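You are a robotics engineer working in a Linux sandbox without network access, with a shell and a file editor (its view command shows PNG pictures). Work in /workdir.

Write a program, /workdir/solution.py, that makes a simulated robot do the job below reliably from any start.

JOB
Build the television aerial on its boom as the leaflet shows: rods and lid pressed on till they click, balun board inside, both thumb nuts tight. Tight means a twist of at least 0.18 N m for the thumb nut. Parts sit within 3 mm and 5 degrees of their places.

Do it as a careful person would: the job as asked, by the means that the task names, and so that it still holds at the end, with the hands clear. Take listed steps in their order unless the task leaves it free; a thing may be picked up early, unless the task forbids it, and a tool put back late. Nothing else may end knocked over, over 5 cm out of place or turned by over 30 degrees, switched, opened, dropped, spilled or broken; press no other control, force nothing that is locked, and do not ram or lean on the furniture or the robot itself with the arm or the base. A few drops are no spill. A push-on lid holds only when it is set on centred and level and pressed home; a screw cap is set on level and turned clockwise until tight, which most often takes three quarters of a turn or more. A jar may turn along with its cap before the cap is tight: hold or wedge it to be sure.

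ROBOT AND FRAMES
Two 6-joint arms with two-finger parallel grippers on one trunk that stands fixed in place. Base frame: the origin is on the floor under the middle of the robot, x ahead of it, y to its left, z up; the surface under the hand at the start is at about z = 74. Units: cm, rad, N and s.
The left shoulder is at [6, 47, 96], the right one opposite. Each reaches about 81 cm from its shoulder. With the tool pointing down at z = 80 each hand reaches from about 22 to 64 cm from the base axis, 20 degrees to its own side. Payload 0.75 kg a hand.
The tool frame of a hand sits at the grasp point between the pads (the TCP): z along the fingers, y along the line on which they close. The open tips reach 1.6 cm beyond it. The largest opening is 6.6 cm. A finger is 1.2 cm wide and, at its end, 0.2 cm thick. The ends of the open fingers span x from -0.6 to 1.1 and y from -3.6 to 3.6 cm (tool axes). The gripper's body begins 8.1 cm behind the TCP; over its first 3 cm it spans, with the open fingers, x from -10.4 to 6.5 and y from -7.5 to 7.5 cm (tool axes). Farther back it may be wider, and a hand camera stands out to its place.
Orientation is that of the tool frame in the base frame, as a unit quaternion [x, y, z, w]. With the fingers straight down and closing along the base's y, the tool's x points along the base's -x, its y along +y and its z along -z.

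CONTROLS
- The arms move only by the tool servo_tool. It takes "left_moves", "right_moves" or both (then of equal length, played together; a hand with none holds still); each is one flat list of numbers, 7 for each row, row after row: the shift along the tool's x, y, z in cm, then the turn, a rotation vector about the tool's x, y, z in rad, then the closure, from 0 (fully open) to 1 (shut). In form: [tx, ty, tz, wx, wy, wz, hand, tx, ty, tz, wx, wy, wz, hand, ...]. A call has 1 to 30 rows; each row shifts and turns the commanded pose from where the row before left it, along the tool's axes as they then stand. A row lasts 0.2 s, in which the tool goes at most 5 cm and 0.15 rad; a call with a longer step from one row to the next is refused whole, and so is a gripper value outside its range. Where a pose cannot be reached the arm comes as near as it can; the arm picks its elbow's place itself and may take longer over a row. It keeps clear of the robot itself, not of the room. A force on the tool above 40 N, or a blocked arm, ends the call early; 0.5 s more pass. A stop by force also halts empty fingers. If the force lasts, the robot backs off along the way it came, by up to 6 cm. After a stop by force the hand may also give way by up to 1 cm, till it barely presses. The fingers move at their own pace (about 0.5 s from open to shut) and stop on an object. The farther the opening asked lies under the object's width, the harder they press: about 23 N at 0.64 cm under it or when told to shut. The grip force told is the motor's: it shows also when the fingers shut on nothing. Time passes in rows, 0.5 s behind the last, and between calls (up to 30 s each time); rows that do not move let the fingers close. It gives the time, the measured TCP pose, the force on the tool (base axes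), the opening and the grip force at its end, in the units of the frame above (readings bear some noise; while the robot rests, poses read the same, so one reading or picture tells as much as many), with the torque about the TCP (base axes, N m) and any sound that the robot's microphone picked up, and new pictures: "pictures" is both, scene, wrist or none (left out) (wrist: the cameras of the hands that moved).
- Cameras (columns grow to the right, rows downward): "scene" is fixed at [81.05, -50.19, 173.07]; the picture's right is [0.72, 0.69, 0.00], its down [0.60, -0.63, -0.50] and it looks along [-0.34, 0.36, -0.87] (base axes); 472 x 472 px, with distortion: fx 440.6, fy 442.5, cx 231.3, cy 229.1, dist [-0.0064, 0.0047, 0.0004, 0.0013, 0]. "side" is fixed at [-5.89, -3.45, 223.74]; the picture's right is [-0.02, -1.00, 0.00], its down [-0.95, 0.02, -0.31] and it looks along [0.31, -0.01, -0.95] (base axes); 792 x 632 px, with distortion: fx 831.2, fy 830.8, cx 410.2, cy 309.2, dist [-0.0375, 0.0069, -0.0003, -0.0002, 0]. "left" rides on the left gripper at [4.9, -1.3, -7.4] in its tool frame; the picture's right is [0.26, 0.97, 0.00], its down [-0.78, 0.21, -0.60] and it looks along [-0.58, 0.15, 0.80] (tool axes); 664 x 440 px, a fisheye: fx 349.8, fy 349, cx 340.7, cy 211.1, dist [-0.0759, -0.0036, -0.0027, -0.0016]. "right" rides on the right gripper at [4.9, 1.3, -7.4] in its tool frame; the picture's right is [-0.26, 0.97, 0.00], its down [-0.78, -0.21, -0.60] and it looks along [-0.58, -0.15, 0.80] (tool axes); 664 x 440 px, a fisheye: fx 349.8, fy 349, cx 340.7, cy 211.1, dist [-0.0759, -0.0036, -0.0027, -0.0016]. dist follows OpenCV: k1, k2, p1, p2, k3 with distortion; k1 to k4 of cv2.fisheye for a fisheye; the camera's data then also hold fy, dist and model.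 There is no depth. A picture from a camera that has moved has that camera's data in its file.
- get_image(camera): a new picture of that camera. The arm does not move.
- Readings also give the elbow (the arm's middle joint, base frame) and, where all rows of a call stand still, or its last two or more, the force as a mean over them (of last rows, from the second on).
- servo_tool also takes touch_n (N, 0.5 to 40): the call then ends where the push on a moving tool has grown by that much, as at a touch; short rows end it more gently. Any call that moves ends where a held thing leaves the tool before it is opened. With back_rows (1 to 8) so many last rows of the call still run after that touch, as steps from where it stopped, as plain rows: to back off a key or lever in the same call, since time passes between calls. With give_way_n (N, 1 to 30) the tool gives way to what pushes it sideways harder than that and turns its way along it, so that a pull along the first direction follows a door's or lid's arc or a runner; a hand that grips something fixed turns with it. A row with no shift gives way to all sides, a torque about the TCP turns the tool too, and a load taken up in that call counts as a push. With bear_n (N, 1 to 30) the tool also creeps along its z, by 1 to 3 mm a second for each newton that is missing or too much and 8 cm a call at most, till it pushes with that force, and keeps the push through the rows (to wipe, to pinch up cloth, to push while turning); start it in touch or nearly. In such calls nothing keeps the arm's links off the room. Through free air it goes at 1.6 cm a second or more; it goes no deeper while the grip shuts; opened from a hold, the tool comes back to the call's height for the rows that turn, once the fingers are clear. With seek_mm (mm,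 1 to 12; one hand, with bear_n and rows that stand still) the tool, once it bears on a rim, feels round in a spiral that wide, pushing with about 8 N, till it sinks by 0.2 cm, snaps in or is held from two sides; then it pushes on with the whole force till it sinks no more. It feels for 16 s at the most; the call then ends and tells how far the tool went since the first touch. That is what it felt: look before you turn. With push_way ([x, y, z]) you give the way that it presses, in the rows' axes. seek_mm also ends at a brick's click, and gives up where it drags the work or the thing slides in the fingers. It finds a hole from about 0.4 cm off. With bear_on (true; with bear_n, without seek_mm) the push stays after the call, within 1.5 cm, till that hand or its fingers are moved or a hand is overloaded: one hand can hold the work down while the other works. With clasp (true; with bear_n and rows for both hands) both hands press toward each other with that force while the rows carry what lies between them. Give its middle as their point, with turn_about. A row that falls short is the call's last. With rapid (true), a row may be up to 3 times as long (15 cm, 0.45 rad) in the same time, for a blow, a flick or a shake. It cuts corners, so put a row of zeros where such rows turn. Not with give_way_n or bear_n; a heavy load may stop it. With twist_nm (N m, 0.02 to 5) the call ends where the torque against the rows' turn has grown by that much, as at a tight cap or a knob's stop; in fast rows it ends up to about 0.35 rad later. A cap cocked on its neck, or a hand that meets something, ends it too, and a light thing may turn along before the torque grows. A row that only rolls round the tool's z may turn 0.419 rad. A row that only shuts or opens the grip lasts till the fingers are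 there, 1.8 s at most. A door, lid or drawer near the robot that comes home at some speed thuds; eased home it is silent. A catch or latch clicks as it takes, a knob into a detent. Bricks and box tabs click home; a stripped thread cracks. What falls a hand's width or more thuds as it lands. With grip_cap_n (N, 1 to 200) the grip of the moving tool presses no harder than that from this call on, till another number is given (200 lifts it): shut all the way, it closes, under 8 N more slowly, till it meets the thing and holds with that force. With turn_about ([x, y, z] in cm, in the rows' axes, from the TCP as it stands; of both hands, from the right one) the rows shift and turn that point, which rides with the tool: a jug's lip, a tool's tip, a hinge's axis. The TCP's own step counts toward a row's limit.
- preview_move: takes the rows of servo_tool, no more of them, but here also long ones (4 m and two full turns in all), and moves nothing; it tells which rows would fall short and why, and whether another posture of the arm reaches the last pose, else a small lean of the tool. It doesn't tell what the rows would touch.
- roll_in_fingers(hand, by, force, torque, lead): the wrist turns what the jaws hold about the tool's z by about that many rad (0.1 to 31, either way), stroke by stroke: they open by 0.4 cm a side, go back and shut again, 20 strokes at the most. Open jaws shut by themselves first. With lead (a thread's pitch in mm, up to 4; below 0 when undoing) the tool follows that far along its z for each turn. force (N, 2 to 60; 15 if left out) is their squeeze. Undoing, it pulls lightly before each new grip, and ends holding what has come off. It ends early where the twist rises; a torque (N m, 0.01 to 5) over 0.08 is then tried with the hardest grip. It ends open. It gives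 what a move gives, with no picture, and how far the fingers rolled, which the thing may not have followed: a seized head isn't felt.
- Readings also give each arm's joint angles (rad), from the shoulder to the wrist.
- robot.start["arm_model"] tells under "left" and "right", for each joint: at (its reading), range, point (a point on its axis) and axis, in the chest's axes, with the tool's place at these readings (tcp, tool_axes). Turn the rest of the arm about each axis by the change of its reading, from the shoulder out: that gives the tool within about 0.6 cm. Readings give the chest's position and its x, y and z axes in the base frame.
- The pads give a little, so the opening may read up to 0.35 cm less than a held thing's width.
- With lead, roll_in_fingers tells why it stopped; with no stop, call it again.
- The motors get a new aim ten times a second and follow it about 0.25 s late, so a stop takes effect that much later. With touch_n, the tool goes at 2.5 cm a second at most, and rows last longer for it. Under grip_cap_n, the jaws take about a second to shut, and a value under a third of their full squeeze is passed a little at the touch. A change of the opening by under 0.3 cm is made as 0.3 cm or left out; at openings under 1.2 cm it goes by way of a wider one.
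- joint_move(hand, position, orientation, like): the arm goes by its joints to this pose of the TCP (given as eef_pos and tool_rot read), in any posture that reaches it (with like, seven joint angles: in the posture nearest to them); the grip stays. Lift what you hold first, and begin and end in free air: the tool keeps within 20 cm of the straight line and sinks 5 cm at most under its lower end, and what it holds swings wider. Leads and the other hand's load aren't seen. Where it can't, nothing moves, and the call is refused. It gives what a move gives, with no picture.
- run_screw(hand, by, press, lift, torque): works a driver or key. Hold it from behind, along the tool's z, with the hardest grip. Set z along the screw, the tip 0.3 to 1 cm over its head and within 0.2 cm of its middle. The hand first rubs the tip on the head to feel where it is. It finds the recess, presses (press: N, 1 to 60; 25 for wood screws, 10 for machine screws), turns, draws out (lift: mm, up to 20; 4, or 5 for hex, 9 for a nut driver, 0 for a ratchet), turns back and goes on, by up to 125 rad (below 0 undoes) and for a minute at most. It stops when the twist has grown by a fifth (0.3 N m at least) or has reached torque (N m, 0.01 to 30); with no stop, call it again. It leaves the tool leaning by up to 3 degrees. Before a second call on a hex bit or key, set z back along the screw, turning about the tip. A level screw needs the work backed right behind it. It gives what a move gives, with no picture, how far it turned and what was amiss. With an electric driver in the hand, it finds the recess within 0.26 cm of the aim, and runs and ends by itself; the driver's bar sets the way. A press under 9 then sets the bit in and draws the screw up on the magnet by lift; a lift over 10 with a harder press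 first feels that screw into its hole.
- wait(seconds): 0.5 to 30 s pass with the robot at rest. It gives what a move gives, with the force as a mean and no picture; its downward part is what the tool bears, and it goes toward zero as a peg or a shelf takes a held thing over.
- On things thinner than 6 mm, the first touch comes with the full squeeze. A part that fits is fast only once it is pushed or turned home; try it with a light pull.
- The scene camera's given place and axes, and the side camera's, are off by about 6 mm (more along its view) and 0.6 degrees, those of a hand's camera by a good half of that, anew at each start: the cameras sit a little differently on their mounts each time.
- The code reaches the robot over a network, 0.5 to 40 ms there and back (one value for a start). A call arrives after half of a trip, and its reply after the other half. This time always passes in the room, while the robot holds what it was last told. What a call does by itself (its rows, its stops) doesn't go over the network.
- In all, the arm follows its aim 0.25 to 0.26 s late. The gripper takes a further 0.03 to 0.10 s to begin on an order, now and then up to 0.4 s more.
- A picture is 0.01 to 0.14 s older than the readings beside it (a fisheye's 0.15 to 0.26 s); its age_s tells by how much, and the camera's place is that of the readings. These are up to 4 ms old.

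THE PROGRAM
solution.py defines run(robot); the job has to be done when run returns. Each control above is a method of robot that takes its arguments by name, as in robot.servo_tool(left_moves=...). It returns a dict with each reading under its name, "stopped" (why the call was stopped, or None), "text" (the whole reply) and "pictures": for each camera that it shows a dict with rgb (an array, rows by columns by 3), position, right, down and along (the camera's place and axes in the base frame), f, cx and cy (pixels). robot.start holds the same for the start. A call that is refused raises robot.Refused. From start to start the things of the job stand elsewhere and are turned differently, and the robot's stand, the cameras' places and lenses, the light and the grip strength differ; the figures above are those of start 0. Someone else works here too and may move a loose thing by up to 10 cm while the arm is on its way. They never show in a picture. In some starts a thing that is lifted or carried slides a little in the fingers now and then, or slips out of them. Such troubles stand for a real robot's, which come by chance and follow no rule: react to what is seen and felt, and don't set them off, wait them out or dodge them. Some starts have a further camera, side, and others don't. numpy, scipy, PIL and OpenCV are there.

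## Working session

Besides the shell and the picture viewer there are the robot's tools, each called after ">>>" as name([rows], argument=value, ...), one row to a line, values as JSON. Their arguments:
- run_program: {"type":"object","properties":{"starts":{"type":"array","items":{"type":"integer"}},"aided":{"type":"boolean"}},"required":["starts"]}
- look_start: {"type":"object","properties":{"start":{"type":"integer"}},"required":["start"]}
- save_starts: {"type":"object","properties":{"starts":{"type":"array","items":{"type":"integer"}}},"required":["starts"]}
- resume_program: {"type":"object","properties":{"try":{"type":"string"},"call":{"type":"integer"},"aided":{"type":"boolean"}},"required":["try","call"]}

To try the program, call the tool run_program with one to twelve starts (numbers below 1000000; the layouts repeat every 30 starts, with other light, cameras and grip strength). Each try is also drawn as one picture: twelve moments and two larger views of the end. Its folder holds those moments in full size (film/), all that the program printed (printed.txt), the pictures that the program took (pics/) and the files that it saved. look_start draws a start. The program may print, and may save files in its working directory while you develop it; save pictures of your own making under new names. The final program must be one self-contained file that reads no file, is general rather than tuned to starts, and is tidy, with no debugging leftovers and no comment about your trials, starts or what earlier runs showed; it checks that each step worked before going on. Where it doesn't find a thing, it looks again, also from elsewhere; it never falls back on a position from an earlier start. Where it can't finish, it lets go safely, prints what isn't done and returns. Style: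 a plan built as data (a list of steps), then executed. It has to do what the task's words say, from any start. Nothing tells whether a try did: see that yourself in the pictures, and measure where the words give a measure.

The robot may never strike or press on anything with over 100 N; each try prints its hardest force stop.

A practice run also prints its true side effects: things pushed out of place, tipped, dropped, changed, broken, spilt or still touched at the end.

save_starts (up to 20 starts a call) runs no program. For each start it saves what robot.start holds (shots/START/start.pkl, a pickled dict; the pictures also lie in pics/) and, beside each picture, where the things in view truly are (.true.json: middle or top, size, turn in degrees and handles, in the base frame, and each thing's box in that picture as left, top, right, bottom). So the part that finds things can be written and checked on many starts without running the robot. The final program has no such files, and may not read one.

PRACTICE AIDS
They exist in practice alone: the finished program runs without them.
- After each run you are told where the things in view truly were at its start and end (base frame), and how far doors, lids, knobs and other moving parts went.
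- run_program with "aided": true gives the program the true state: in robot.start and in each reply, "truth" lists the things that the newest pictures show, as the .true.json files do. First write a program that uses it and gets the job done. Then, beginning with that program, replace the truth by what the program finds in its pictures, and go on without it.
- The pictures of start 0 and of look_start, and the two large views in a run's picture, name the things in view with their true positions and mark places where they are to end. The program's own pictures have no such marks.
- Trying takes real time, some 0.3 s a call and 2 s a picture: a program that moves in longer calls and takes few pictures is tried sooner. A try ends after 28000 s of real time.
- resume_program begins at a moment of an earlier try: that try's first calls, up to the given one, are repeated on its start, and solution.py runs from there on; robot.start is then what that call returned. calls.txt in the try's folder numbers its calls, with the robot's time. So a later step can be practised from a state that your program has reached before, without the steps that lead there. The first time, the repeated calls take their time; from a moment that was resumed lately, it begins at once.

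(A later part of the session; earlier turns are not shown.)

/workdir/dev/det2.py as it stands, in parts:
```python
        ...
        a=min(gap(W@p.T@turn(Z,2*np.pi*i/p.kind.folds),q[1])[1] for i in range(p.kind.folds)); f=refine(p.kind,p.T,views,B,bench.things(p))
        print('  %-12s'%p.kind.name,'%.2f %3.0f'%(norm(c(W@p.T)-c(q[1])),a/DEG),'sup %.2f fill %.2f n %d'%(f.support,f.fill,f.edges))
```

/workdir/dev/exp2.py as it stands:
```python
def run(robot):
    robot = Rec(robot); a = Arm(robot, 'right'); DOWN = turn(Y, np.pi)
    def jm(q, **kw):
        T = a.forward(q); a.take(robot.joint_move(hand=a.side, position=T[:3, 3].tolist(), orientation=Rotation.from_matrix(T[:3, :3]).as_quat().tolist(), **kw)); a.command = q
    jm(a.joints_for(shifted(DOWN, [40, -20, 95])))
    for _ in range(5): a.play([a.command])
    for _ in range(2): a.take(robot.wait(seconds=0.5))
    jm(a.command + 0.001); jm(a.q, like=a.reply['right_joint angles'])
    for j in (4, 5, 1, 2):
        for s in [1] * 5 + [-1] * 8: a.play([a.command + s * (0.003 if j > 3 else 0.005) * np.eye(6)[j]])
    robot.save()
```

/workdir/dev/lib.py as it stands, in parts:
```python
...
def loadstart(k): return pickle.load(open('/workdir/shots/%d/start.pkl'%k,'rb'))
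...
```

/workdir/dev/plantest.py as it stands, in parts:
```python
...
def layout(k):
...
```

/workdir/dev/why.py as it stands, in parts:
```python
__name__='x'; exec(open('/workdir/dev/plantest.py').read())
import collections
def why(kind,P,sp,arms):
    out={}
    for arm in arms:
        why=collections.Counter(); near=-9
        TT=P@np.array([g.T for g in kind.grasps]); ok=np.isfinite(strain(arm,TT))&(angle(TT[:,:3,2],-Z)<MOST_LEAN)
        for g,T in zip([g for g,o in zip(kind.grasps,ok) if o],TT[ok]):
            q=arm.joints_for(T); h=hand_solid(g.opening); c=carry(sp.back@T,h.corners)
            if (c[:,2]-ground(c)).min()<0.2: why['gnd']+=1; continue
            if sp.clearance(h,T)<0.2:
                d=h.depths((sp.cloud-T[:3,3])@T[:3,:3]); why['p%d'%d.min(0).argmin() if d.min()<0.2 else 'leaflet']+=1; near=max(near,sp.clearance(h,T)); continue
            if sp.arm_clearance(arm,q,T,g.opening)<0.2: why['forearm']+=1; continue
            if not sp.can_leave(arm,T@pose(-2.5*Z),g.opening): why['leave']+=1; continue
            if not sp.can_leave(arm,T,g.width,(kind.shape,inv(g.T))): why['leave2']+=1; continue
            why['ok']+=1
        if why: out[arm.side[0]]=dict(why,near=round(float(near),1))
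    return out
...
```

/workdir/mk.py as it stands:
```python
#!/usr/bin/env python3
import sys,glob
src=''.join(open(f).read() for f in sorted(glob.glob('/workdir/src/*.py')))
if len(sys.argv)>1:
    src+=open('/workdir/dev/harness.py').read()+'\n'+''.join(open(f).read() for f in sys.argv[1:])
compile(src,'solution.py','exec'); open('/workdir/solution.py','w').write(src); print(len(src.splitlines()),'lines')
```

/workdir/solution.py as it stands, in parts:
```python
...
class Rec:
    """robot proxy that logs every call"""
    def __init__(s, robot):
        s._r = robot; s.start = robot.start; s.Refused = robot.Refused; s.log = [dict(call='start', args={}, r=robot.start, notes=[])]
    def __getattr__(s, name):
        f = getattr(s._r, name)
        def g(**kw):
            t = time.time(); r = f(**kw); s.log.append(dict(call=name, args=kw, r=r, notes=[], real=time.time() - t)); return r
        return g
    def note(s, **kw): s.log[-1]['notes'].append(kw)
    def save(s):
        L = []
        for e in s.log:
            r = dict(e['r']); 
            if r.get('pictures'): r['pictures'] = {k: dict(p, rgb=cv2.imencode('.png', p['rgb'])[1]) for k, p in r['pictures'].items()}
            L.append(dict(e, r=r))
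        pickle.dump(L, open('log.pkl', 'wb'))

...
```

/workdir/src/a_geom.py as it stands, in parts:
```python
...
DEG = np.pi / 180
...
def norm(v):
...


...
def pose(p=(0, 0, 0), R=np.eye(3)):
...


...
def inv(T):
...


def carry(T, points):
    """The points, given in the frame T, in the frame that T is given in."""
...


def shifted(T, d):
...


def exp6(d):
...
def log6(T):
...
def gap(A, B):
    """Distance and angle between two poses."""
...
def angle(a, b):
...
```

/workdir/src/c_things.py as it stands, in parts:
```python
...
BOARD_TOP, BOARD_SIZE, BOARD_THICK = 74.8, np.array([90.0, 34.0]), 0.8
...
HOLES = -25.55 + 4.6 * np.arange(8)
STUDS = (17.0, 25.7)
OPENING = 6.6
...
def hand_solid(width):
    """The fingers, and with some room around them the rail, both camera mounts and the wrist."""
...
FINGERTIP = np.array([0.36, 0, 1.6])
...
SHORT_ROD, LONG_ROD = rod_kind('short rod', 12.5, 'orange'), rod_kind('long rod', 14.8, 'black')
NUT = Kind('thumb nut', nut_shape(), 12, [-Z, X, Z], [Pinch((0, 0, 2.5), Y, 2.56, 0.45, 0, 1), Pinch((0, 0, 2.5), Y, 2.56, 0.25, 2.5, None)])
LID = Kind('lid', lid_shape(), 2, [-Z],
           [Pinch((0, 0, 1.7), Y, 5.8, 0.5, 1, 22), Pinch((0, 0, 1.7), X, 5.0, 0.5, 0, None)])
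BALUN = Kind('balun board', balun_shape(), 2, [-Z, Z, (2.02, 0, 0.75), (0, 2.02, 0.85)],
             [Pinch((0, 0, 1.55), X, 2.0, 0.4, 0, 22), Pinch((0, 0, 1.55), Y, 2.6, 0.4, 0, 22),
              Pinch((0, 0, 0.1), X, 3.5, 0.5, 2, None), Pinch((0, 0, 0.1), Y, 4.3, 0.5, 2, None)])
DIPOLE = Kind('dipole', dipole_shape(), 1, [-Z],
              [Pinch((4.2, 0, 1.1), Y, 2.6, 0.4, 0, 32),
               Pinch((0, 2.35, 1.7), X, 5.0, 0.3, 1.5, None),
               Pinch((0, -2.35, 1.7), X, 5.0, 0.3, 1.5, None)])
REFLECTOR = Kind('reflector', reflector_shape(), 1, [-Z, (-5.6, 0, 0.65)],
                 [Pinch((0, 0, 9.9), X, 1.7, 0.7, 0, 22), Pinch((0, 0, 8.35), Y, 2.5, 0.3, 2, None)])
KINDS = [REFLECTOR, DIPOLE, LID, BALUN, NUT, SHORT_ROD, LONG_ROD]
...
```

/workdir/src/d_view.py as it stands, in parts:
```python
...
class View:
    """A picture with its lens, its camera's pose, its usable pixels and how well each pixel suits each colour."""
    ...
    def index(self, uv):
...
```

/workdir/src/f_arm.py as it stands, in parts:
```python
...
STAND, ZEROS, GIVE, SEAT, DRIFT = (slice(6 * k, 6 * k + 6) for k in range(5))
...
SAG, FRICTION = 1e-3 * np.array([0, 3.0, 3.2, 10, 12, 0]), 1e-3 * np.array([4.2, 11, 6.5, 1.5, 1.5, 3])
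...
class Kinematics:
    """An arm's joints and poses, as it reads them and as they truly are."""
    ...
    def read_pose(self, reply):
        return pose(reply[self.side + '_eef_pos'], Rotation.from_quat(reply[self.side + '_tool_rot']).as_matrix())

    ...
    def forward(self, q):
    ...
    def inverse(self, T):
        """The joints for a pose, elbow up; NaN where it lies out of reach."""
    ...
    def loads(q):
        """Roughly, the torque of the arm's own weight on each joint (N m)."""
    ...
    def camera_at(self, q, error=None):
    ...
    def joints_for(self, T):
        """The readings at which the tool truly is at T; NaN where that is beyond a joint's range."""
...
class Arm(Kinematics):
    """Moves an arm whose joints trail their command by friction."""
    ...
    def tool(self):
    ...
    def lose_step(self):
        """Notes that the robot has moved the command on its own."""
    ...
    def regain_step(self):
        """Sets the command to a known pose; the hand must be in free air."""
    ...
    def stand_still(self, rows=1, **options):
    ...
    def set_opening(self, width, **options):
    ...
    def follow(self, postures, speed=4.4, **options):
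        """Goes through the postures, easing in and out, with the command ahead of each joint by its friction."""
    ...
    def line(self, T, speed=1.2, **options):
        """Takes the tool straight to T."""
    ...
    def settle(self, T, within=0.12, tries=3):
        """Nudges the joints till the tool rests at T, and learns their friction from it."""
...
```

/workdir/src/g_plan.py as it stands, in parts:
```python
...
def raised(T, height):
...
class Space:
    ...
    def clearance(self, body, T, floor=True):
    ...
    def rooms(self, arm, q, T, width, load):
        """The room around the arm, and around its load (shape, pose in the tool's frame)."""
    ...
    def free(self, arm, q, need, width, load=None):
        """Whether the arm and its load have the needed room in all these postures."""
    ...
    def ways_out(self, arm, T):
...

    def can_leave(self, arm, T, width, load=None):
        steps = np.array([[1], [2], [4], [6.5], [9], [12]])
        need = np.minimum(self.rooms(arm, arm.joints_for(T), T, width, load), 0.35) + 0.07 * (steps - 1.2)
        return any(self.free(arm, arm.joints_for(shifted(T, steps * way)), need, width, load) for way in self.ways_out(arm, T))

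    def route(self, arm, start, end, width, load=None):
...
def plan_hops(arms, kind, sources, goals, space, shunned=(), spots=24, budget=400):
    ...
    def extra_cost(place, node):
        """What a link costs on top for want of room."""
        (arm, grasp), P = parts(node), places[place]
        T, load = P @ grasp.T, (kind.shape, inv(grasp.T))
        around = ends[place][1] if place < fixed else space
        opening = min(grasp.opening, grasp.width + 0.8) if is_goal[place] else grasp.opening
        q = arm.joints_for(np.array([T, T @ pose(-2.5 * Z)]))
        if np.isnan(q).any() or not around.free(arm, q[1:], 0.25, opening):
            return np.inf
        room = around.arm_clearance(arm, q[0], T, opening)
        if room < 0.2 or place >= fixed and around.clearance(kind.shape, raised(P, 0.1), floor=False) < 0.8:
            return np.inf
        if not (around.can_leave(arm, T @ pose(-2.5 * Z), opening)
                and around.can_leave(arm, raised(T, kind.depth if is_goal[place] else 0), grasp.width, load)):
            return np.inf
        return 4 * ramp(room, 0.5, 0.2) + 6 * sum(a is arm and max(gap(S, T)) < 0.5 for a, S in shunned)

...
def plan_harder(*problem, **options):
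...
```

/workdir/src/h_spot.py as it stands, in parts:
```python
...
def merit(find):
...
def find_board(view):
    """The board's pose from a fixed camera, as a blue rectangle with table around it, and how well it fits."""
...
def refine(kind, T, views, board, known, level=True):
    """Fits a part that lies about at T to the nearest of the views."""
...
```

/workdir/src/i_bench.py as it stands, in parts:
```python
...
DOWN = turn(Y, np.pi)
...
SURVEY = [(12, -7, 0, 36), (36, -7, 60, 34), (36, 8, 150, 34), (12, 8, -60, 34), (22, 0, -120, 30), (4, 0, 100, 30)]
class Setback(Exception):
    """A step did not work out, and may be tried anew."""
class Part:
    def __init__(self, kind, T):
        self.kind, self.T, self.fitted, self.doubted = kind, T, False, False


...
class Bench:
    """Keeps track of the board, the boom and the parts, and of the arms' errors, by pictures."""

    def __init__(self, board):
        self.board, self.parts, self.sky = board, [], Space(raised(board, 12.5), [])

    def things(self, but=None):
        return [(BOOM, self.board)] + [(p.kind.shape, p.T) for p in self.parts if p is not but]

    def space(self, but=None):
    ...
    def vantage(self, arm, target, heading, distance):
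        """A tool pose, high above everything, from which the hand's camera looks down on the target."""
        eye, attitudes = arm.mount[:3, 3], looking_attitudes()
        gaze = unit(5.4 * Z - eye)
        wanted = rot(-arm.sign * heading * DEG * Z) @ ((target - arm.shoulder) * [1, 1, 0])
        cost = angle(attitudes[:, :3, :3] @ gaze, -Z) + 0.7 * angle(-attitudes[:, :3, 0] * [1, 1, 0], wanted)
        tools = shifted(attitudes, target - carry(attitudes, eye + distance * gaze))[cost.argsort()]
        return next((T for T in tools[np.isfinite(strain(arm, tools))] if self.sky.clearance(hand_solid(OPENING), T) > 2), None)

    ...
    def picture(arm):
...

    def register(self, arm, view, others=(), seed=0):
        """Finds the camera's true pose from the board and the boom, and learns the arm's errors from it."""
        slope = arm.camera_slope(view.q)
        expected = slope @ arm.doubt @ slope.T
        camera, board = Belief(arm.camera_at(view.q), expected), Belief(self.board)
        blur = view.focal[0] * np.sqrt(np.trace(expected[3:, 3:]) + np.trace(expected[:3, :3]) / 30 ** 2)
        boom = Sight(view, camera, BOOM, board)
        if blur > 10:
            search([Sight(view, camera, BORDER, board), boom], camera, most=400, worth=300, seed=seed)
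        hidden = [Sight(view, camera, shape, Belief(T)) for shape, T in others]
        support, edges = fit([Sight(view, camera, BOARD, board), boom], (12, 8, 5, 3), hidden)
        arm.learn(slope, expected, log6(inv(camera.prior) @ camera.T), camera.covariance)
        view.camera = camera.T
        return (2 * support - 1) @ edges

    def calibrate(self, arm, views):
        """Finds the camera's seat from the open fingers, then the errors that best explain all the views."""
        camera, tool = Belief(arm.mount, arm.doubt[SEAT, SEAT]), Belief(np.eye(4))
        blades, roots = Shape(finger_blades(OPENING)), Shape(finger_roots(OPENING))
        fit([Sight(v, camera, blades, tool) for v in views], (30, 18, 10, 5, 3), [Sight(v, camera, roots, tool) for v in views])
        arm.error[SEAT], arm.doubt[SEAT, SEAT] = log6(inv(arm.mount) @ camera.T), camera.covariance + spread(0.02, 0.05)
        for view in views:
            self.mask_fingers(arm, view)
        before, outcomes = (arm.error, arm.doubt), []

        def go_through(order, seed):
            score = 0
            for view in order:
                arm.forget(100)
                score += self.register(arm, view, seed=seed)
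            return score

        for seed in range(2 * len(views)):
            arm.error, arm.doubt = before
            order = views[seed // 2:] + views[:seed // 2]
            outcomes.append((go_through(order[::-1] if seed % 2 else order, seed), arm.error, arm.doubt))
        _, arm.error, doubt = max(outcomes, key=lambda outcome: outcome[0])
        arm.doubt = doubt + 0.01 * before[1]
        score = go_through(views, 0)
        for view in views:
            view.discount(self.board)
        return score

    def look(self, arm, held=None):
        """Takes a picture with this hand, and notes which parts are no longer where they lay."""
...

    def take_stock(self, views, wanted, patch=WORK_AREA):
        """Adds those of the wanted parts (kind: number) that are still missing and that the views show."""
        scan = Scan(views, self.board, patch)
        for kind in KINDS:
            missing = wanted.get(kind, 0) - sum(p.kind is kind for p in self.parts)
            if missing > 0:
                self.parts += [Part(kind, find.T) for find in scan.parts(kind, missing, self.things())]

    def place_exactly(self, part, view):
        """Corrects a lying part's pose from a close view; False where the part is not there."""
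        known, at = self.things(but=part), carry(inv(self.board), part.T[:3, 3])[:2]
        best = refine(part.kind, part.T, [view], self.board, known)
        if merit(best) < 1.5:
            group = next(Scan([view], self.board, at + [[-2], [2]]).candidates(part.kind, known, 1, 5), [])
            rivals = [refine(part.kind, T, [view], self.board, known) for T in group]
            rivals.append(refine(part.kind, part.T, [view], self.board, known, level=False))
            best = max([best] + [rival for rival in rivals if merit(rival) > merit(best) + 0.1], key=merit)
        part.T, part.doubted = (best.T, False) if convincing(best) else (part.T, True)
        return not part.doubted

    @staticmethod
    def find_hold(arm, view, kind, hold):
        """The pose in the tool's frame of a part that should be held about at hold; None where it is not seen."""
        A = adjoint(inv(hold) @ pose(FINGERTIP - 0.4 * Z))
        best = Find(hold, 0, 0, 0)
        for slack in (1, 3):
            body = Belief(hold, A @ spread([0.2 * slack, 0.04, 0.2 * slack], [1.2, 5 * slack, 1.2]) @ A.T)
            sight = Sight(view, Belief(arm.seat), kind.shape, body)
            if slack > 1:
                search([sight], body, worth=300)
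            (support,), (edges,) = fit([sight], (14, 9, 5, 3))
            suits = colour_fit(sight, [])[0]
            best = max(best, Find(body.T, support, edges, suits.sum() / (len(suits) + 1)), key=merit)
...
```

```bash
cd /workdir && python3 - <<'E'
s=open('/workdir/src/g_plan.py').read()
s=s.replace('''    def can_leave(self, arm, T, width, load=None):
        steps = np.array([[1], [2], [4], [6.5], [9], [12]])
        need = np.minimum(self.rooms(arm, arm.joints_for(T), T, width, load), 0.35) + 0.07 * (steps - 1.2)
        return any(self.free(arm, arm.joints_for(shifted(T, steps * way)), need, width, load) for way in self.ways_out(arm, T))
''','''    def way_out(self, arm, T, width, load=None):
        """A direction in which the tool can leave this pose, or None."""
        steps = np.array([[1], [2], [4], [6.5], [9], [12]])
        need = np.minimum(self.rooms(arm, arm.joints_for(T), T, width, load), 0.35) + 0.07 * (steps - 1.2)
        return next((way for way in self.ways_out(arm, T)
                     if self.free(arm, arm.joints_for(shifted(T, steps * way)), need, width, load)), None)
''')
s=s.replace('''        if not (around.can_leave(arm, T @ pose(-2.5 * Z), opening)
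                and around.can_leave(arm, raised(T, kind.depth if is_goal[place] else 0), grasp.width, load)):
''','''        if (around.way_out(arm, T @ pose(-2.5 * Z), opening) is None
                or around.way_out(arm, raised(T, kind.depth if is_goal[place] else 0), grasp.width, load) is None):
''')
open('/workdir/src/g_plan.py','w').write(s)
s=open('/workdir/src/i_bench.py').read()
s=s.replace("self.kind, self.T, self.fitted, self.doubted = kind, T, False, False","self.kind, self.T = kind, T\n        self.fitted = self.doubted = self.seen_close = False")
s=s.replace("if merit(best) < 1.5:\n","if merit(best) < 1.5 or not part.seen_close:\n")
s=s.replace("merit(best) + 0.1], key=merit)\n","merit(best) + 0.06], key=merit)\n")
s=s.replace("        return not part.doubted\n","        part.seen_close = not part.doubted\n        return part.seen_close\n")
open('/workdir/src/i_bench.py','w').write(s)
s=open('/workdir/dev/why.py').read()
s=s.replace("not sp.can_leave(arm,T@pose(-2.5*Z),g.opening)","sp.way_out(arm,T@pose(-2.5*Z),g.opening) is None").replace("not sp.can_leave(arm,T,g.width,(kind.shape,inv(g.T)))","sp.way_out(arm,T,g.width,(kind.shape,inv(g.T))) is None").replace(".min()<0.2: why['gnd']",".min()<0.05: why['gnd']")
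open('/workdir/dev/why.py','w').write(s)
E
cat > src/j_work.py <<'E'


# ------------------------------------------------------------------- the work

Step = namedtuple('Step', 'what kind seats fasten')


class Builder:
    """Carries out the steps of a plan: looks, plans the carries, does the first one, and looks again."""

    def __init__(self, robot, plan):
        self.robot, self.plan = robot, plan
        self.arms = [Arm(robot, side) for side in ('left', 'right')]
        self.wanted = {kind: sum(len(step.seats) for step in plan if step.kind is kind) for kind in KINDS}
        self.bench, self.active, self.held, self.hold, self.shunned = None, None, None, None, []

    # Moving

    def park_pose(self, arm):
        return shifted(DOWN, [30, -arm.sign * 47, 105])

    def travel(self, arm, T, opening=None, space=None, first=()):
        """Takes the tool to T by a free route, which may begin with given postures; the other arm keeps away."""
        if self.active not in (None, arm):
            self.park()
        self.active = arm
        space, end = space or self.bench.space(but=self.held), arm.joints_for(T)
        load = self.held and (self.held.kind.shape, self.hold)
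        width = round(float(arm.width if opening is None else max(opening, 0)), 1)
        if np.isnan(end).any():
            raise Setback('out of reach')
        route = space.route(arm, first[-1] if len(first) else arm.q, end, width, load)
        if route is None:
            raise Setback('no free way')
        if not len(first):
            arm.regain_step()
        if opening is not None:
            arm.closure = 1 - opening / OPENING
        if not arm.follow(list(first) + route):
            raise Setback(f'stopped on the way ({arm.reply["stopped"]})')

    def park(self):
        if self.active:
            self.travel(self.active, self.park_pose(self.active))
            self.active = None

    # Finding the parts

    def survey(self):
        """Finds the board, learns each arm's errors from pictures of it, and finds the parts in the same pictures."""
        board, _ = find_board(View(self.robot.start['pictures']['scene']))
        self.bench, views = Bench(board), []
        for arm in self.arms[::-1]:
            self.travel(arm, self.park_pose(arm), OPENING, self.bench.sky)
            self.active = None
        for arm in self.arms:
            own = []
            for aside, ahead, heading, distance in SURVEY:
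                T = self.bench.vantage(arm, carry(board, [arm.sign * aside, ahead, 0]), heading, distance)
                if T is not None:
                    self.travel(arm, T, OPENING, self.bench.sky)
                    own.append(self.bench.picture(arm))
            self.bench.calibrate(arm, own)
            views += own
            self.travel(arm, self.park_pose(arm), OPENING, self.bench.sky)
            self.active = None
        self.bench.take_stock(views, self.wanted)
        self.seek_missing()

    def missing(self):
        return [kind for kind, n in self.wanted.items() if sum(p.kind is kind for p in self.bench.parts) < n]

    def seek_missing(self, near=None):
        """Looks for parts that are unaccounted for: first around where one last lay, then all over the work area."""
        bench = self.bench
        spots = [(x, y, 0) for x in (-45, -27, -9, 9, 27, 45) for y in (-13, 13)]
        spots = sorted(carry(bench.board, spots), key=lambda p: -abs(p[1]) if near is None else norm(p - near))
        for spot in ([] if near is None else [near * [1, 1, 0] + BOARD_TOP * Z]) + spots:
            if not self.missing():
                return
            arm, views = min(self.arms, key=lambda a: norm(a.shoulder - spot)), []
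            for heading in (0, 100):
                T = bench.vantage(arm, spot, heading, 30)
                if T is not None:
                    self.travel(arm, T, OPENING, bench.sky if bench.sky.clearance(hand_solid(OPENING), arm.tool) > 1 else None)
                    views.append(bench.look(arm))
            at = carry(inv(bench.board), spot)[:2]
            if views:
                bench.take_stock(views, self.wanted, np.clip(at + [[-16], [16]], *WORK_AREA))

    def clear_doubts(self):
        for part in [p for p in self.bench.parts if p.doubted]:
            self.bench.parts.remove(part)
            self.seek_missing(part.T[:3, 3])

    # Taking and setting down

    def pick(self, part, hop):
        arm, grasp, bench = hop.arm, hop.grasp, self.bench
        space, around = bench.space(), bench.space(but=part)
        back = part.T @ grasp.T @ pose(-4.5 * Z)
        if not space.free(arm, arm.joints_for(back[None]), 0.6, grasp.opening):
            back = back @ pose(2 * Z)
        self.travel(arm, back, grasp.opening)
        before = part.T
        if not bench.place_exactly(part, bench.look(arm)):
            raise Setback(f'the {part.kind.name} is not where it lay')
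        T = part.T @ grasp.T
        far, turned = gap(before @ grasp.T, T)
        if far > 1.5 or turned > 12 * DEG:
            raise Setback(f'the {part.kind.name} lies differently')
        if not around.free(arm, arm.joints_for(T[None]), 0.05, grasp.opening):
            self.shunned.append((arm, T))
            raise Setback(f'no room at the {part.kind.name}')
        short = T @ pose(-2.0 * Z)
        arm.line(short, 2)
        arm.settle(short, 0.15, 2)
        if arm.line(T) and arm.settle(T):
            arm.set_opening(0)
            if abs(arm.width - grasp.width + 0.1) < 0.35:
                self.held, self.hold = part, inv(grasp.T)
                return
        self.shunned.append((arm, T))
        self.let_go(arm, grasp.opening)
        raise Setback(f'missed the {part.kind.name}')

    def carry_over(self, arm, target, offset):
        """Lifts the held part and brings it near the target; looks at how it is held and where the hand truly is."""
        part, space = self.held, self.bench.space(but=self.held)
        way = space.way_out(arm, arm.tool, round(float(arm.width), 1), (part.kind.shape, self.hold))
        lift = arm.joints_for(shifted(arm.tool, np.outer([1, 2], Z if way is None else way)))
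        self.travel(arm, shifted(target @ inv(self.hold), offset), first=lift[~np.isnan(lift[:, 0])])
        return self.check_hold(arm)

    def check_hold(self, arm):
        part = self.held
        part.T = arm.tool @ self.hold
        view = self.bench.look(arm, held=part)
        hold = self.bench.find_hold(arm, view, part.kind, self.hold) if arm.width > 0.2 else None
        if hold is None:
            raise Setback(f'lost sight of the {part.kind.name} in the hand')
        self.hold = hold
        return view

    def let_go(self, arm, opening):
        """Opens the fingers and draws them back."""
        arm.set_opening(opening)
        self.held = None
        arm.line(arm.tool @ pose(-2.5 * Z), 1.5)

    def set_down(self, part, hop):
        arm, space = hop.arm, self.bench.space(but=part)
        way = space.way_out(arm, hop.target @ hop.grasp.T, hop.grasp.width, (part.kind.shape, self.hold))
        self.carry_over(arm, hop.target, 2 * (Z if way is None else way))
        T = hop.target @ inv(self.hold)
        if not space.free(arm, arm.joints_for(T[None]), 0, hop.grasp.opening):
            T = shifted(hop.target @ hop.grasp.T, 0)
            T = raised(T, BOARD_TOP - carry(T @ self.hold, part.kind.shape.corners)[:, 2].min())
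        arm.line(raised(T, 0.05))
        arm.settle(T, 0.15, 2)
        part.T = shifted(hop.target, ((arm.tool @ self.hold)[:3, 3] - hop.target[:3, 3]) * [1, 1, 0])
        self.let_go(arm, hop.grasp.opening)

    # Fitting

    def fit_on(self, part, hop, fasten):
        arm, seat, kind = hop.arm, hop.target, part.kind
        self.carry_over(arm, seat, (kind.depth + 0.7) * Z)
        fasten(self, arm, seat)
        part.T, part.fitted = seat, True

    def press_on(self, arm, seat):
        kind = self.held.kind
        T = seat @ inv(self.hold)
        arm.line(raised(T, kind.depth + 0.2))
        arm.settle(raised(T, kind.depth + 0.2), 0.07, 5)
        arm.line(raised(T, 0.1), 0.6)
        down = (-arm.tool[2, :3]).tolist()
        for force in (8, 15, 25):
            arm.stand_still(5, bear_n=force, push_way=down)
            arm.lose_step()
            print(force, log6(inv(seat) @ arm.tool @ self.hold), arm.force, [k for k in arm.reply if 'left' not in k and 'right' not in k], arm.reply['stopped'])
        self.check_hold(arm)
        print('seen', log6(inv(seat) @ arm.tool @ self.hold))
        self.let_go(arm, arm.width + 0.9)

    # Steps

    def open_seats(self, step):
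        seats = [self.bench.board @ pose(seat) for seat in step.seats]
        return [T for T in seats if not any(p.fitted and p.kind is step.kind and gap(p.T, T)[0] < 1 for p in self.bench.parts)]

    def advance(self, step):
        """Does the first carry of the best chain that brings one more of the step's parts to its seat."""
        bench = self.bench
        loose, space = bench.loose(step.kind), bench.space()
        chain = loose and plan_harder(self.arms, step.kind, [(p.T, bench.space(but=p)) for p in loose],
                                      [(T, space) for T in self.open_seats(step)], space, self.shunned)
        if not chain:
            raise Setback(f'no way to bring a {step.kind.name} to its place')
        part, hop = loose[chain.first], chain.hops[0]
        self.pick(part, hop)
        if len(chain.hops) > 1:
            self.set_down(part, hop)
        else:
            self.fit_on(part, hop, step.fasten)

    def complete(self, step):
        setbacks = 0
        while self.open_seats(step):
            try:
                self.clear_doubts()
                self.advance(step)
            except Setback as setback:
                print(f'{step.what}: {setback}')
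                setbacks += 1
                if setbacks > 3 or self.held:
                    return False
        return True
E
cat > src/k_run.py <<'E'


PLAN = [
    Step('press on the four short rods', SHORT_ROD, [(x, 0, 7.3) for x in HOLES[:4]], Builder.press_on),
    Step('press on the four long rods', LONG_ROD, [(x, 0, 7.3) for x in HOLES[4:]], Builder.press_on),
    Step('set the dipole on its stud', DIPOLE, [(12.5, 0, 7.4)], Builder.press_on),
    Step("tighten the dipole's thumb nut", NUT, [(STUDS[0], 0, 9.16)], Builder.press_on),
    Step('lay the balun board in', BALUN, [(12.5, 0, 9.1)], Builder.press_on),
    Step('press on the lid', LID, [(12.5, 0, 9.47)], Builder.press_on),
    Step('set the reflector on its stud', REFLECTOR, [(21.4, 0, 3.4)], Builder.press_on),
    Step("tighten the reflector's thumb nut", NUT, [(STUDS[1], 0, 9.3)], Builder.press_on),
]


def run(robot):
    builder = Builder(robot, PLAN)
    builder.survey()
    for number, step in enumerate(PLAN):
        if not builder.complete(step):
            print('Not done:', '; '.join(left.what for left in PLAN[number:]))
            break
    builder.park()
E
cat > dev/harness.py <<'E'


# ---- development harness
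import pickle, time, io, os, traceback
np.set_printoptions(suppress=True, linewidth=200, precision=2)
class Rec:
    """robot proxy that logs every call"""
    def __init__(s, robot):
        s._r = robot; s.start = robot.start; s.Refused = robot.Refused; s.log = [dict(call='start', args={}, r=robot.start, notes=[])]; s.offset = 0; s.states = {}
    def __getattr__(s, name):
        f = getattr(s._r, name)
        def g(**kw):
            t = time.time(); r = f(**kw); s.log.append(dict(call=name, args=kw, r=r, notes=[], real=time.time() - t)); return r
        return g
    @property
    def n(s): return s.offset + len(s.log) - 1
    def note(s, **kw): s.log[-1]['notes'].append(kw)
    def say(s, *a): s.note(say=' '.join(str(x) for x in a))
    def save(s):
        L = []
        for e in s.log:
            r = dict(e['r']); 
            if r.get('pictures'): r['pictures'] = {k: dict(p, rgb=cv2.imencode('.png', p['rgb'])[1]) for k, p in r['pictures'].items()}
            L.append(dict(e, r=r))
        pickle.dump(L, open('log.pkl', 'wb')); pickle.dump(s.states, open('states.pkl', 'wb'))
        with open('trace.txt', 'w') as f:
            for i, e in enumerate(s.log):
                r = e['r']
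                if r.get('stopped'): f.write('%d %.0f STOP %s\n' % (i + s.offset, r.get('t', 0), r['stopped']))
                for k in r:
                    if 'sound' in k or 'hear' in k: f.write('%d %.0f SOUND %s %s\n' % (i + s.offset, r.get('t', 0), k, r[k]))
                for n in e['notes']:
                    if 'say' in n: f.write('%d %.0f %s\n' % (i + s.offset, r.get('t', 0), n['say']))
REC = None
KIND = {k.name: k for k in KINDS}
def snapshot(b):
    return pickle.loads(pickle.dumps(dict(arms=[{k: v for k, v in a.__dict__.items() if k not in ('robot', 'reply')} for a in b.arms], board=b.bench.board,
        parts=[dict(p.__dict__, kind=p.kind.name) for p in b.bench.parts], active=b.active and b.arms.index(b.active),
        held=b.held and b.bench.parts.index(b.held), hold=b.hold)))
def restore(robot, s):
    b = Builder.__new__(Builder); b.robot, b.plan, b.shunned = robot, PLAN, []
    b.wanted = {kind: sum(len(step.seats) for step in PLAN if step.kind is kind) for kind in KINDS}
    b.arms = []
    for d in s['arms']:
        a = Arm.__new__(Arm); a.__dict__.update(pickle.loads(pickle.dumps(d))); a.robot, a.reply = robot, getattr(robot, 'start', None); b.arms.append(a)
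    b.bench = Bench(s['board'])
    for d in s['parts']:
        p = Part(KIND[d['kind']], d['T']); p.__dict__.update(dict(d, kind=p.kind)); b.bench.parts.append(p)
    b.active = None if s['active'] is None else b.arms[s['active']]
    b.held = None if s['held'] is None else b.bench.parts[s['held']]; b.hold = s['hold']
    return b
def hook(cls, name, before=None, after=None):
    static = isinstance(cls.__dict__[name], staticmethod); f = getattr(cls, name)
    def g(*a, **kw):
        c = before(*a, **kw) if before and REC else None
        r = f(*a, **kw)
        if after and REC: after(r, c, *a, **kw)
        return r
    setattr(cls, name, staticmethod(g) if static else g)
def mm(d): return '[%s|%s]' % (' '.join('%.1f' % (10 * x) for x in d[:3]), ' '.join('%.1f' % (x / DEG) for x in d[3:]))
def lean(T): return int(angle(T[:3, 2], -Z) / DEG)
def keep(b, **kw): REC.states[REC.n] = dict(snapshot(b), **kw)
def _pick(b, part, hop): REC.say('PICK', part.kind.name, hop.arm.side, 'at', part.T[:2, 3].round(), 'lean', lean(part.T @ hop.grasp.T), lean(hop.target @ hop.grasp.T), 'w', hop.grasp.width, 'to', hop.target[:3, 3].round())
def _reg(r, c, bench, arm, view, others=(), seed=0):
    if others: REC.note(view=arm.side, camera=view.camera, things=[(p.kind.name, p.T) for p in bench.parts], board=bench.board, seat=arm.seat, q=view.q); d = log6(inv(c) @ view.camera); (norm(d[:3]) > .3 or norm(d[3:]) > .6 * DEG) and REC.say('  reg', int(r), mm(d))
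def _exact(r, c, bench, part, view):
    f = refine(part.kind, part.T, [view], bench.board, bench.things(part)); REC.note(part=(part.kind.name, part.T)); REC.say('  exact', r, mm(log6(inv(c) @ part.T)), 'sup %.2f fill %.2f n %d' % (f.support, f.fill, f.edges))
def _hold(r, c, arm, view, kind, hold):
    REC.note(hold=(kind.name, hold if r is None else r)); REC.say('  hold', None if r is None else mm(log6(inv(pose(FINGERTIP)) @ r @ inv(hold) @ pose(FINGERTIP))), 'w', arm.width)
def _settle(r, c, arm, T, *a, **k): REC.note(settle=(REC.n - c, log6(inv(T) @ arm.tool)))
hook(Builder, 'pick', _pick); hook(Builder, 'advance', lambda b, step: keep(b, at='advance'))
hook(Builder, 'check_hold', None, lambda r, c, b, arm: keep(b, at='hold'))
hook(Bench, 'register', lambda bench, arm, view, *a, **k: arm.camera_at(view.q), _reg)
hook(Bench, 'place_exactly', lambda bench, part, view: part.T, _exact); hook(Bench, 'find_hold', None, _hold)
hook(Arm, 'settle', lambda *a, **k: REC.n, _settle)
hook(Bench, 'take_stock', None, lambda r, c, bench, *a, **k: REC.say('stock', len(bench.parts)))
hook(Bench, 'calibrate', None, lambda r, c, bench, arm, views: REC.say('calibrated', arm.side, int(r), len(views), arm.error[:3], arm.error[ZEROS] / DEG))
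_print = print
def print(*a):
    REC.say(*a) if REC else _print(*a)
def harness(robot, main, resume=None):
    global REC
    REC = Rec(robot)
    try:
        if resume:
            REC.offset = resume[1]; main(restore(REC, pickle.load(open('/workdir/runs/%s/states.pkl' % resume[0], 'rb'))[resume[1]]))
        else: main(REC)
    except BaseException: REC.say(traceback.format_exc()); _print(traceback.format_exc()[-600:])
    finally: REC.save()
E
cat > dev/main.py <<'E'
_run = run
def run(robot): harness(robot, _run)
E
cat > dev/m1.py <<'E'
def run(robot):
    def main(robot):
        b = Builder(robot, PLAN); b.survey(); b.complete(PLAN[0]); keep(b, at='end')
    harness(robot, main)
E
cat > dev/dry.py <<'E'
# dry run: kinematic robot, true layout, perfect perception
__name__='x'; exec(open('/workdir/dev/plantest.py').read())
class Robot:
    class Refused(Exception): pass
    def __init__(s,k):
        s.start=loadstart(k); s.r=dict(s.start); s.K={h:Kinematics(s.start,h) for h in('left','right')}; s.T={h:s.K[h].read_pose(s.start) for h in s.K}; s.t=0; s.w={h:6.6 for h in s.K}
    def rep(s):
        r=dict(s.r,t=s.t)
        for h in s.T:
            q=s.K[h].inverse(s.T[h]); q=q+SAG*s.K[h].loads(q); T=s.K[h].forward(q); r[h+'_width']=s.w[h]
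            r[h+'_eef_pos']=T[:3,3].tolist(); r[h+'_tool_rot']=Rotation.from_matrix(T[:3,:3]).as_quat().tolist(); r[h+'_joint angles']=np.insert(q,2,0).tolist()
        return r
    def servo_tool(s,**kw):
        for h in s.T:
            if h+'_moves' in kw:
                R=np.reshape(kw[h+'_moves'],(-1,7)); assert 0<len(R)<=30 and np.isfinite(R).all(); s.t+=0.2*len(R)+0.5
                for r in R: assert np.linalg.norm(r[:3])<=5 and (np.linalg.norm(r[3:6])<=0.15 or norm(r[:5])==0) and 0<=r[6]<=1,r; s.T[h]=s.T[h]@exp6(r[:6])
                s.w[h]=max(6.6*(1-r[6]),W[0] if r[6]==1 else 0)
        return s.rep()
    def joint_move(s,hand,position,orientation,like=None): s.T[hand]=pose(position,Rotation.from_quat(orientation).as_matrix()); s.t+=.7; return s.rep()
    def roll_in_fingers(s,**kw): return s.rep()
    def get_image(s,camera): return dict(pictures={camera:s.start['pictures'][camera]})
FRICTION=FRICTION*0; W=[0]
hook(Builder,'pick'); _p=Builder.pick
def pick(b,part,hop): W[0]=hop.grasp.width; _p(b,part,hop)
Builder.pick=pick
Bench.calibrate=lambda *a:0; Bench.picture=staticmethod(lambda arm:arm.stand_still()); Bench.look=lambda s,arm,held=None:arm.stand_still(); Bench.place_exactly=lambda *a:True; Bench.find_hold=staticmethod(lambda arm,view,kind,hold:hold)
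for k in map(int,sys.argv[1:]):
    B,P=layout(k); find_board=lambda v:(B,1)
    def stock(s,*a): s.parts=[Part(p[0],p[1]) for p in P]
    Bench.take_stock=stock; r=Robot(k); t=time.time(); out=[]; print=lambda *a:out.append(' '.join(map(str,a))) if isinstance(a[0],str) and a[0]!='seen' else 0
    run(r); _print(k,'sim %.0f cpu %.0f'%(r.t,time.time()-t),[o[:90] for o in out[:3]],flush=True)
E
export OMP_NUM_THREADS=1; python3 dev/dry.py 11
```

```text
11 sim 320 cpu 40 ['press on the four long rods: no way to bring a long rod to its place', 'press on the four long rods: no way to bring a long rod to its place', 'press on the four long rods: no way to bring a long rod to its place']
```

```bash
cd /workdir && ./mk.py dev/m1.py
```

```text
1705 lines
```

>>> run_program(starts=[11])

```text
start 11: the program ran to its end; ended at 7 s after 4 calls; force stops 0; side effects: none; picture: runs/010_start11/film.png
truly, at the start (base frame, cm): dipole middle [50.5, 36.9, 76.2], turned -90.0 degrees; balun board middle [50.8, 48.6, 75.6], turned 9.0 degrees; reflector grid middle [49.0, -32.3, 80.2], turned -90.0 degrees; short director rod middle [33.6, 26.3, 75.7], turned -115.0 degrees; short director rod middle [35.8, 14.4, 75.7], turned 22.0 degrees; short director rod middle [33.7, -14.6, 75.7], turned -99.0 degrees; short director rod middle [33.0, -40.8, 75.7], turned -121.0 degrees; long director rod middle [58.9, 30.2, 75.7], turned 88.0 degrees; long director rod middle [53.0, -6.5, 75.7], turned -5.0 degrees; long director rod middle [53.4, 15.7, 75.7], turned -15.0 degrees; long director rod middle [57.9, -42.6, 75.7], turned -90.0 degrees; dipole lid middle [33.2, 35.0, 76.1], turned -95.0 degrees; thumb nut middle [25.5, -23.5, 75.3], turned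 137.0 degrees; thumb nut middle [37.6, -7.6, 76.1], turned 54.0 degrees; aerial boom middle [46.0, 2.5, 80.0], turned -90.0 degrees; blue job board middle [46.0, 2.5, 74.4], turned -90.0 degrees
truly, at the end (base frame, cm): dipole middle [50.5, 36.9, 76.2], turned -90.0 degrees; balun board middle [50.8, 48.6, 75.6], turned 9.0 degrees; reflector grid middle [49.0, -32.3, 80.2], turned -90.0 degrees; short director rod middle [33.6, 26.3, 75.7], turned -115.0 degrees; short director rod middle [35.8, 14.4, 75.7], turned 22.0 degrees; short director rod middle [33.7, -14.6, 75.7], turned -99.0 degrees; short director rod middle [33.0, -40.8, 75.7], turned -121.0 degrees; long director rod middle [58.9, 30.2, 75.7], turned 88.0 degrees; long director rod middle [53.0, -6.5, 75.7], turned -5.0 degrees; long director rod middle [53.4, 15.7, 75.7], turned -15.0 degrees; long director rod middle [57.9, -42.6, 75.7], turned -90.0 degrees; dipole lid middle [33.2, 35.0, 76.1], turned -95.0 degrees; thumb nut middle [25.5, -23.5, 75.3], turned 137.0 degrees; thumb nut middle [37.6, -7.6, 76.1], turned 54.0 degrees
~^^^^^^^^^^
  File "solution.py", line 1667, in g
    r = f(*a, **kw)
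  File "solution.py", line 1297, in calibrate
    fit([Sight(v, camera, blades, tool) for v in views], (30, 18, 10, 5, 3), [Sight(v, camera, roots, tool) for v in views])
    ~~~^^^^^^^^^^^^^^^^^^^^^^^^^^^^^^^^^^^^^^^^^^^^^^^^^^^^^^^^^^^^^^^^^^^^^^^^^^^^^^^^^^^^^^^^^^^^^^^^^^^^^^^^^^^^^^^^^^^^^
  File "solution.py", line 636, in fit
    J, offset, strength, weight, owner = map(np.concatenate, (rows, offsets, strengths, weights, owner))
    ^^^^^^^^^^^^^^^^^^^^^^^^^^^^^^^^^^
ValueError: need at least one array to concatenate
```

```bash
cd /workdir && cat runs/010_start11/trace.txt | cut -c1-220
```

```text
4 7 Traceback (most recent call last):
  File "solution.py", line 1698, in harness
    else: main(REC)
          ~~~~^^^^^
  File "solution.py", line 1704, in main
    b = Builder(robot, PLAN); b.survey(); b.complete(PLAN[0]); keep(b, at='end')
                              ~~~~~~~~^^
  File "solution.py", line 1433, in survey
    self.bench.calibrate(arm, own)
    ~~~~~~~~~~~~~~~~~~~~^^^^^^^^^^
  File "solution.py", line 1667, in g
    r = f(*a, **kw)
  File "solution.py", line 1297, in calibrate
    fit([Sight(v, camera, blades, tool) for v in views], (30, 18, 10, 5, 3), [Sight(v, camera, roots, tool) for v in views])
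    ~~~^^^^^^^^^^^^^^^^^^^^^^^^^^^^^^^^^^^^^^^^^^^^^^^^^^^^^^^^^^^^^^^^^^^^^^^^^^^^^^^^^^^^^^^^^^^^^^^^^^^^^^^^^^^^^^^^^^^^^
  File "solution.py", line 636, in fit
    J, offset, strength, weight, owner = map(np.concatenate, (rows, offsets, strengths, weights, owner))
    ^^^^^^^^^^^^^^^^^^^^^^^^^^^^^^^^^^
ValueError: need at least one array to concatenate
```

```bash
cd /workdir && export OMP_NUM_THREADS=1 && sed -i 's/self.sky.clearance(hand_solid(OPENING), T) > 2)/self.sky.clearance(hand_solid(OPENING), T) > 1.4)/' src/i_bench.py && cat > /tmp/v.py <<'E'
__name__='x'; exec(open('/workdir/dev/plantest.py').read())
for k in (11,7,3):
    B,P=layout(k); S=loadstart(k); bench=Bench(B)
    for s in('left','right'):
        arm=Kinematics(S,s); o=[]
        for aside, ahead, heading, distance in SURVEY:
            T=bench.vantage(arm, carry(B, [arm.sign * aside, ahead, 0]), heading, distance)
            o.append(None if T is None else (T[:3,3].round().tolist(),lean(T),int(angle(T[:3,:3]@arm.mount[:3,2],-Z)/DEG)))
        print(k,s,o)
E
python3 /tmp/v.py; python3 dev/dry.py 11; ./mk.py dev/m1.py
```

```text
11 left [([38.0, 17.0, 102.0], 14, 22), ([37.0, 38.0, 100.0], 14, 22), ([54.0, 37.0, 100.0], 14, 22), ([49.0, 16.0, 100.0], 14, 27), ([45.0, 26.0, 96.0], 14, 22), ([44.0, 6.0, 96.0], 14, 22)]
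11 right [([37.0, -9.0, 102.0], 14, 22), ([39.0, -32.0, 100.0], 14, 22), ([56.0, -34.0, 100.0], 14, 22), ([52.0, -17.0, 99.0], 0, 36), ([47.0, -19.0, 96.0], 14, 22), ([44.0, -1.0, 96.0], 14, 22)]
7 left [([42.0, 10.0, 101.0], 14, 27), ([44.0, 27.0, 100.0], 14, 22), ([61.0, 29.0, 100.0], 14, 22), ([51.0, 12.0, 98.0], 14, 42), ([51.0, 16.0, 96.0], 14, 22), ([49.0, 2.0, 95.0], 29, 10)]
7 right [([43.0, -22.0, 102.0], 14, 22), ([42.0, -43.0, 100.0], 14, 22), ([60.0, -42.0, 100.0], 14, 22), ([54.0, -21.0, 100.0], 14, 27), ([50.0, -31.0, 96.0], 14, 22), ([49.0, -11.0, 96.0], 14, 22)]
3 left [([33.0, 5.0, 101.0], 0, 36), ([37.0, 24.0, 100.0], 14, 22), ([56.0, 24.0, 100.0], 14, 22), ([46.0, 7.0, 98.0], 14, 42), ([45.0, 11.0, 96.0], 14, 22), ([44.0, -3.0, 95.0], 29, 10)]
3 right [([38.0, -27.0, 102.0], 14, 22), ([40.0, -47.0, 100.0], 14, 22), ([56.0, -50.0, 100.0], 14, 22), ([52.0, -25.0, 100.0], 14, 22), ([45.0, -36.0, 96.0], 14, 22), ([47.0, -16.0, 96.0], 14, 22)]
11 sim 388 cpu 38 ['press on the four long rods: no way to bring a long rod to its place', 'press on the four long rods: no way to bring a long rod to its place', 'press on the four long rods: no way to bring a long rod to its place']
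1705 lines
```

>>> run_program(starts=[11])

```text
start 11: the program ran to its end; ended at 281 s after 122 calls; force stops 0; side effects: aerial director4 is still touched; picture: runs/011_start11/film.png
truly, at the start (base frame, cm): dipole middle [50.5, 36.9, 76.2], turned -90.0 degrees; balun board middle [50.8, 48.6, 75.6], turned 9.0 degrees; reflector grid middle [49.0, -32.3, 80.2], turned -90.0 degrees; short director rod middle [33.6, 26.3, 75.7], turned -115.0 degrees; short director rod middle [35.8, 14.4, 75.7], turned 22.0 degrees; short director rod middle [33.7, -14.6, 75.7], turned -99.0 degrees; short director rod middle [33.0, -40.8, 75.7], turned -121.0 degrees; long director rod middle [58.9, 30.2, 75.7], turned 88.0 degrees; long director rod middle [53.0, -6.5, 75.7], turned -5.0 degrees; long director rod middle [53.4, 15.7, 75.7], turned -15.0 degrees; long director rod middle [57.9, -42.6, 75.7], turned -90.0 degrees; dipole lid middle [33.2, 35.0, 76.1], turned -95.0 degrees; thumb nut middle [25.5, -23.5, 75.3], turned 137.0 degrees; thumb nut middle [37.6, -7.6, 76.1], turned 54.0 degrees; aerial boom middle [46.0, 2.5, 80.0], turned -90.0 degrees; blue job board middle [46.0, 2.5, 74.4], turned -90.0 degrees
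truly, at the end (base frame, cm): dipole middle [50.5, 36.9, 76.2], turned -90.0 degrees; balun board middle [50.8, 48.7, 75.6], turned 9.0 degrees; reflector grid middle [49.0, -32.4, 80.2], turned -90.0 degrees; short director rod middle [33.6, 26.3, 75.7], turned -117.0 degrees; short director rod middle [35.8, 14.4, 75.7], turned 23.0 degrees; short director rod middle [33.7, -14.6, 75.7], turned -101.0 degrees; short director rod middle [47.5, 14.0, 83.9], turned 88.0 degrees; long director rod middle [58.9, 30.2, 75.7], turned 89.0 degrees; long director rod middle [53.0, -6.5, 75.7], turned -4.0 degrees; long director rod middle [53.4, 15.7, 75.7], turned -15.0 degrees; long director rod middle [57.9, -42.6, 75.7], turned -90.0 degrees; dipole lid middle [33.2, 35.0, 76.1], turned -95.0 degrees; thumb nut middle [25.5, -23.5, 75.3], turned 137.0 degrees; thumb nut middle [37.6, -7.6, 76.0], turned 54.0 degrees; aerial boom middle [46.0, 2.5, 80.0], turned -90.0 degrees; blue job board middle [46.0, 2.5, 74.4], turned -90.0 degrees
```

```bash
cd /workdir && cat runs/011_start11/trace.txt | cut -c1-200
```

```text
18 40 calibrated left 1429 6 [-1.38 -0.12  0.05] [ 0.68  0.26  0.24 -2.9   0.7  -2.01]
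33 80 calibrated right 1314 6 [-1.54 -0.42  0.26] [-0.31  0.86 -0.3   1.78  0.41  0.29]
34 88 stock 11
38 106 stock 11
42 116 stock 11
47 127 stock 11
51 136 stock 11
56 148 stock 11
60 158 stock 11
65 169 stock 13
69 180 stock 13
74 192 stock 13
78 203 stock 13
83 215 stock 13
87 223 stock 13
87 223 PICK short rod right at [ 32. -40.] lean 36 49 w 2.6 to [31.  5. 75.]
89 229   exact True [-3.5 0.1 0.7|-0.8 4.3 0.2] sup 0.68 fill 0.76 n 138
99 246   hold [-0.8 0.1 2.6|0.2 1.0 -0.1] w 2.5
102 250 PICK short rod left at [31.  5.] lean 0 0 w 1.8 to [44. 14. 82.]
105 258   exact True [-0.6 -0.8 -2.4|-1.0 2.0 -0.8] sup 0.69 fill 0.80 n 114
114 271   hold [-3.8 0.6 4.3|-0.9 -7.5 -1.4] w 1.69
119 277 8 [ 0.19  0.13  0.84  0.01 -0.01 -0.  ] [-3.6  2.8  7.1] ['stopped', 'text', 't', 'chest position', 'chest axes', 'pictures'] None
120 279 15 [ 0.28  0.42  0.66  0.02 -0.02 -0.01] [-0.5  2.3 13.2] ['stopped', 'text', 't', 'chest position', 'chest axes', 'pictures'] None
121 280 25 [ 0.34  1.26 -1.05  0.04 -0.03 -0.  ] [ 5.9 -0.6 10.5] ['stopped', 'text', 't', 'chest position', 'chest axes', 'pictures'] None
122 281   hold None w 1.67
122 281 press on the four short rods: lost sight of the short rod in the hand
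```

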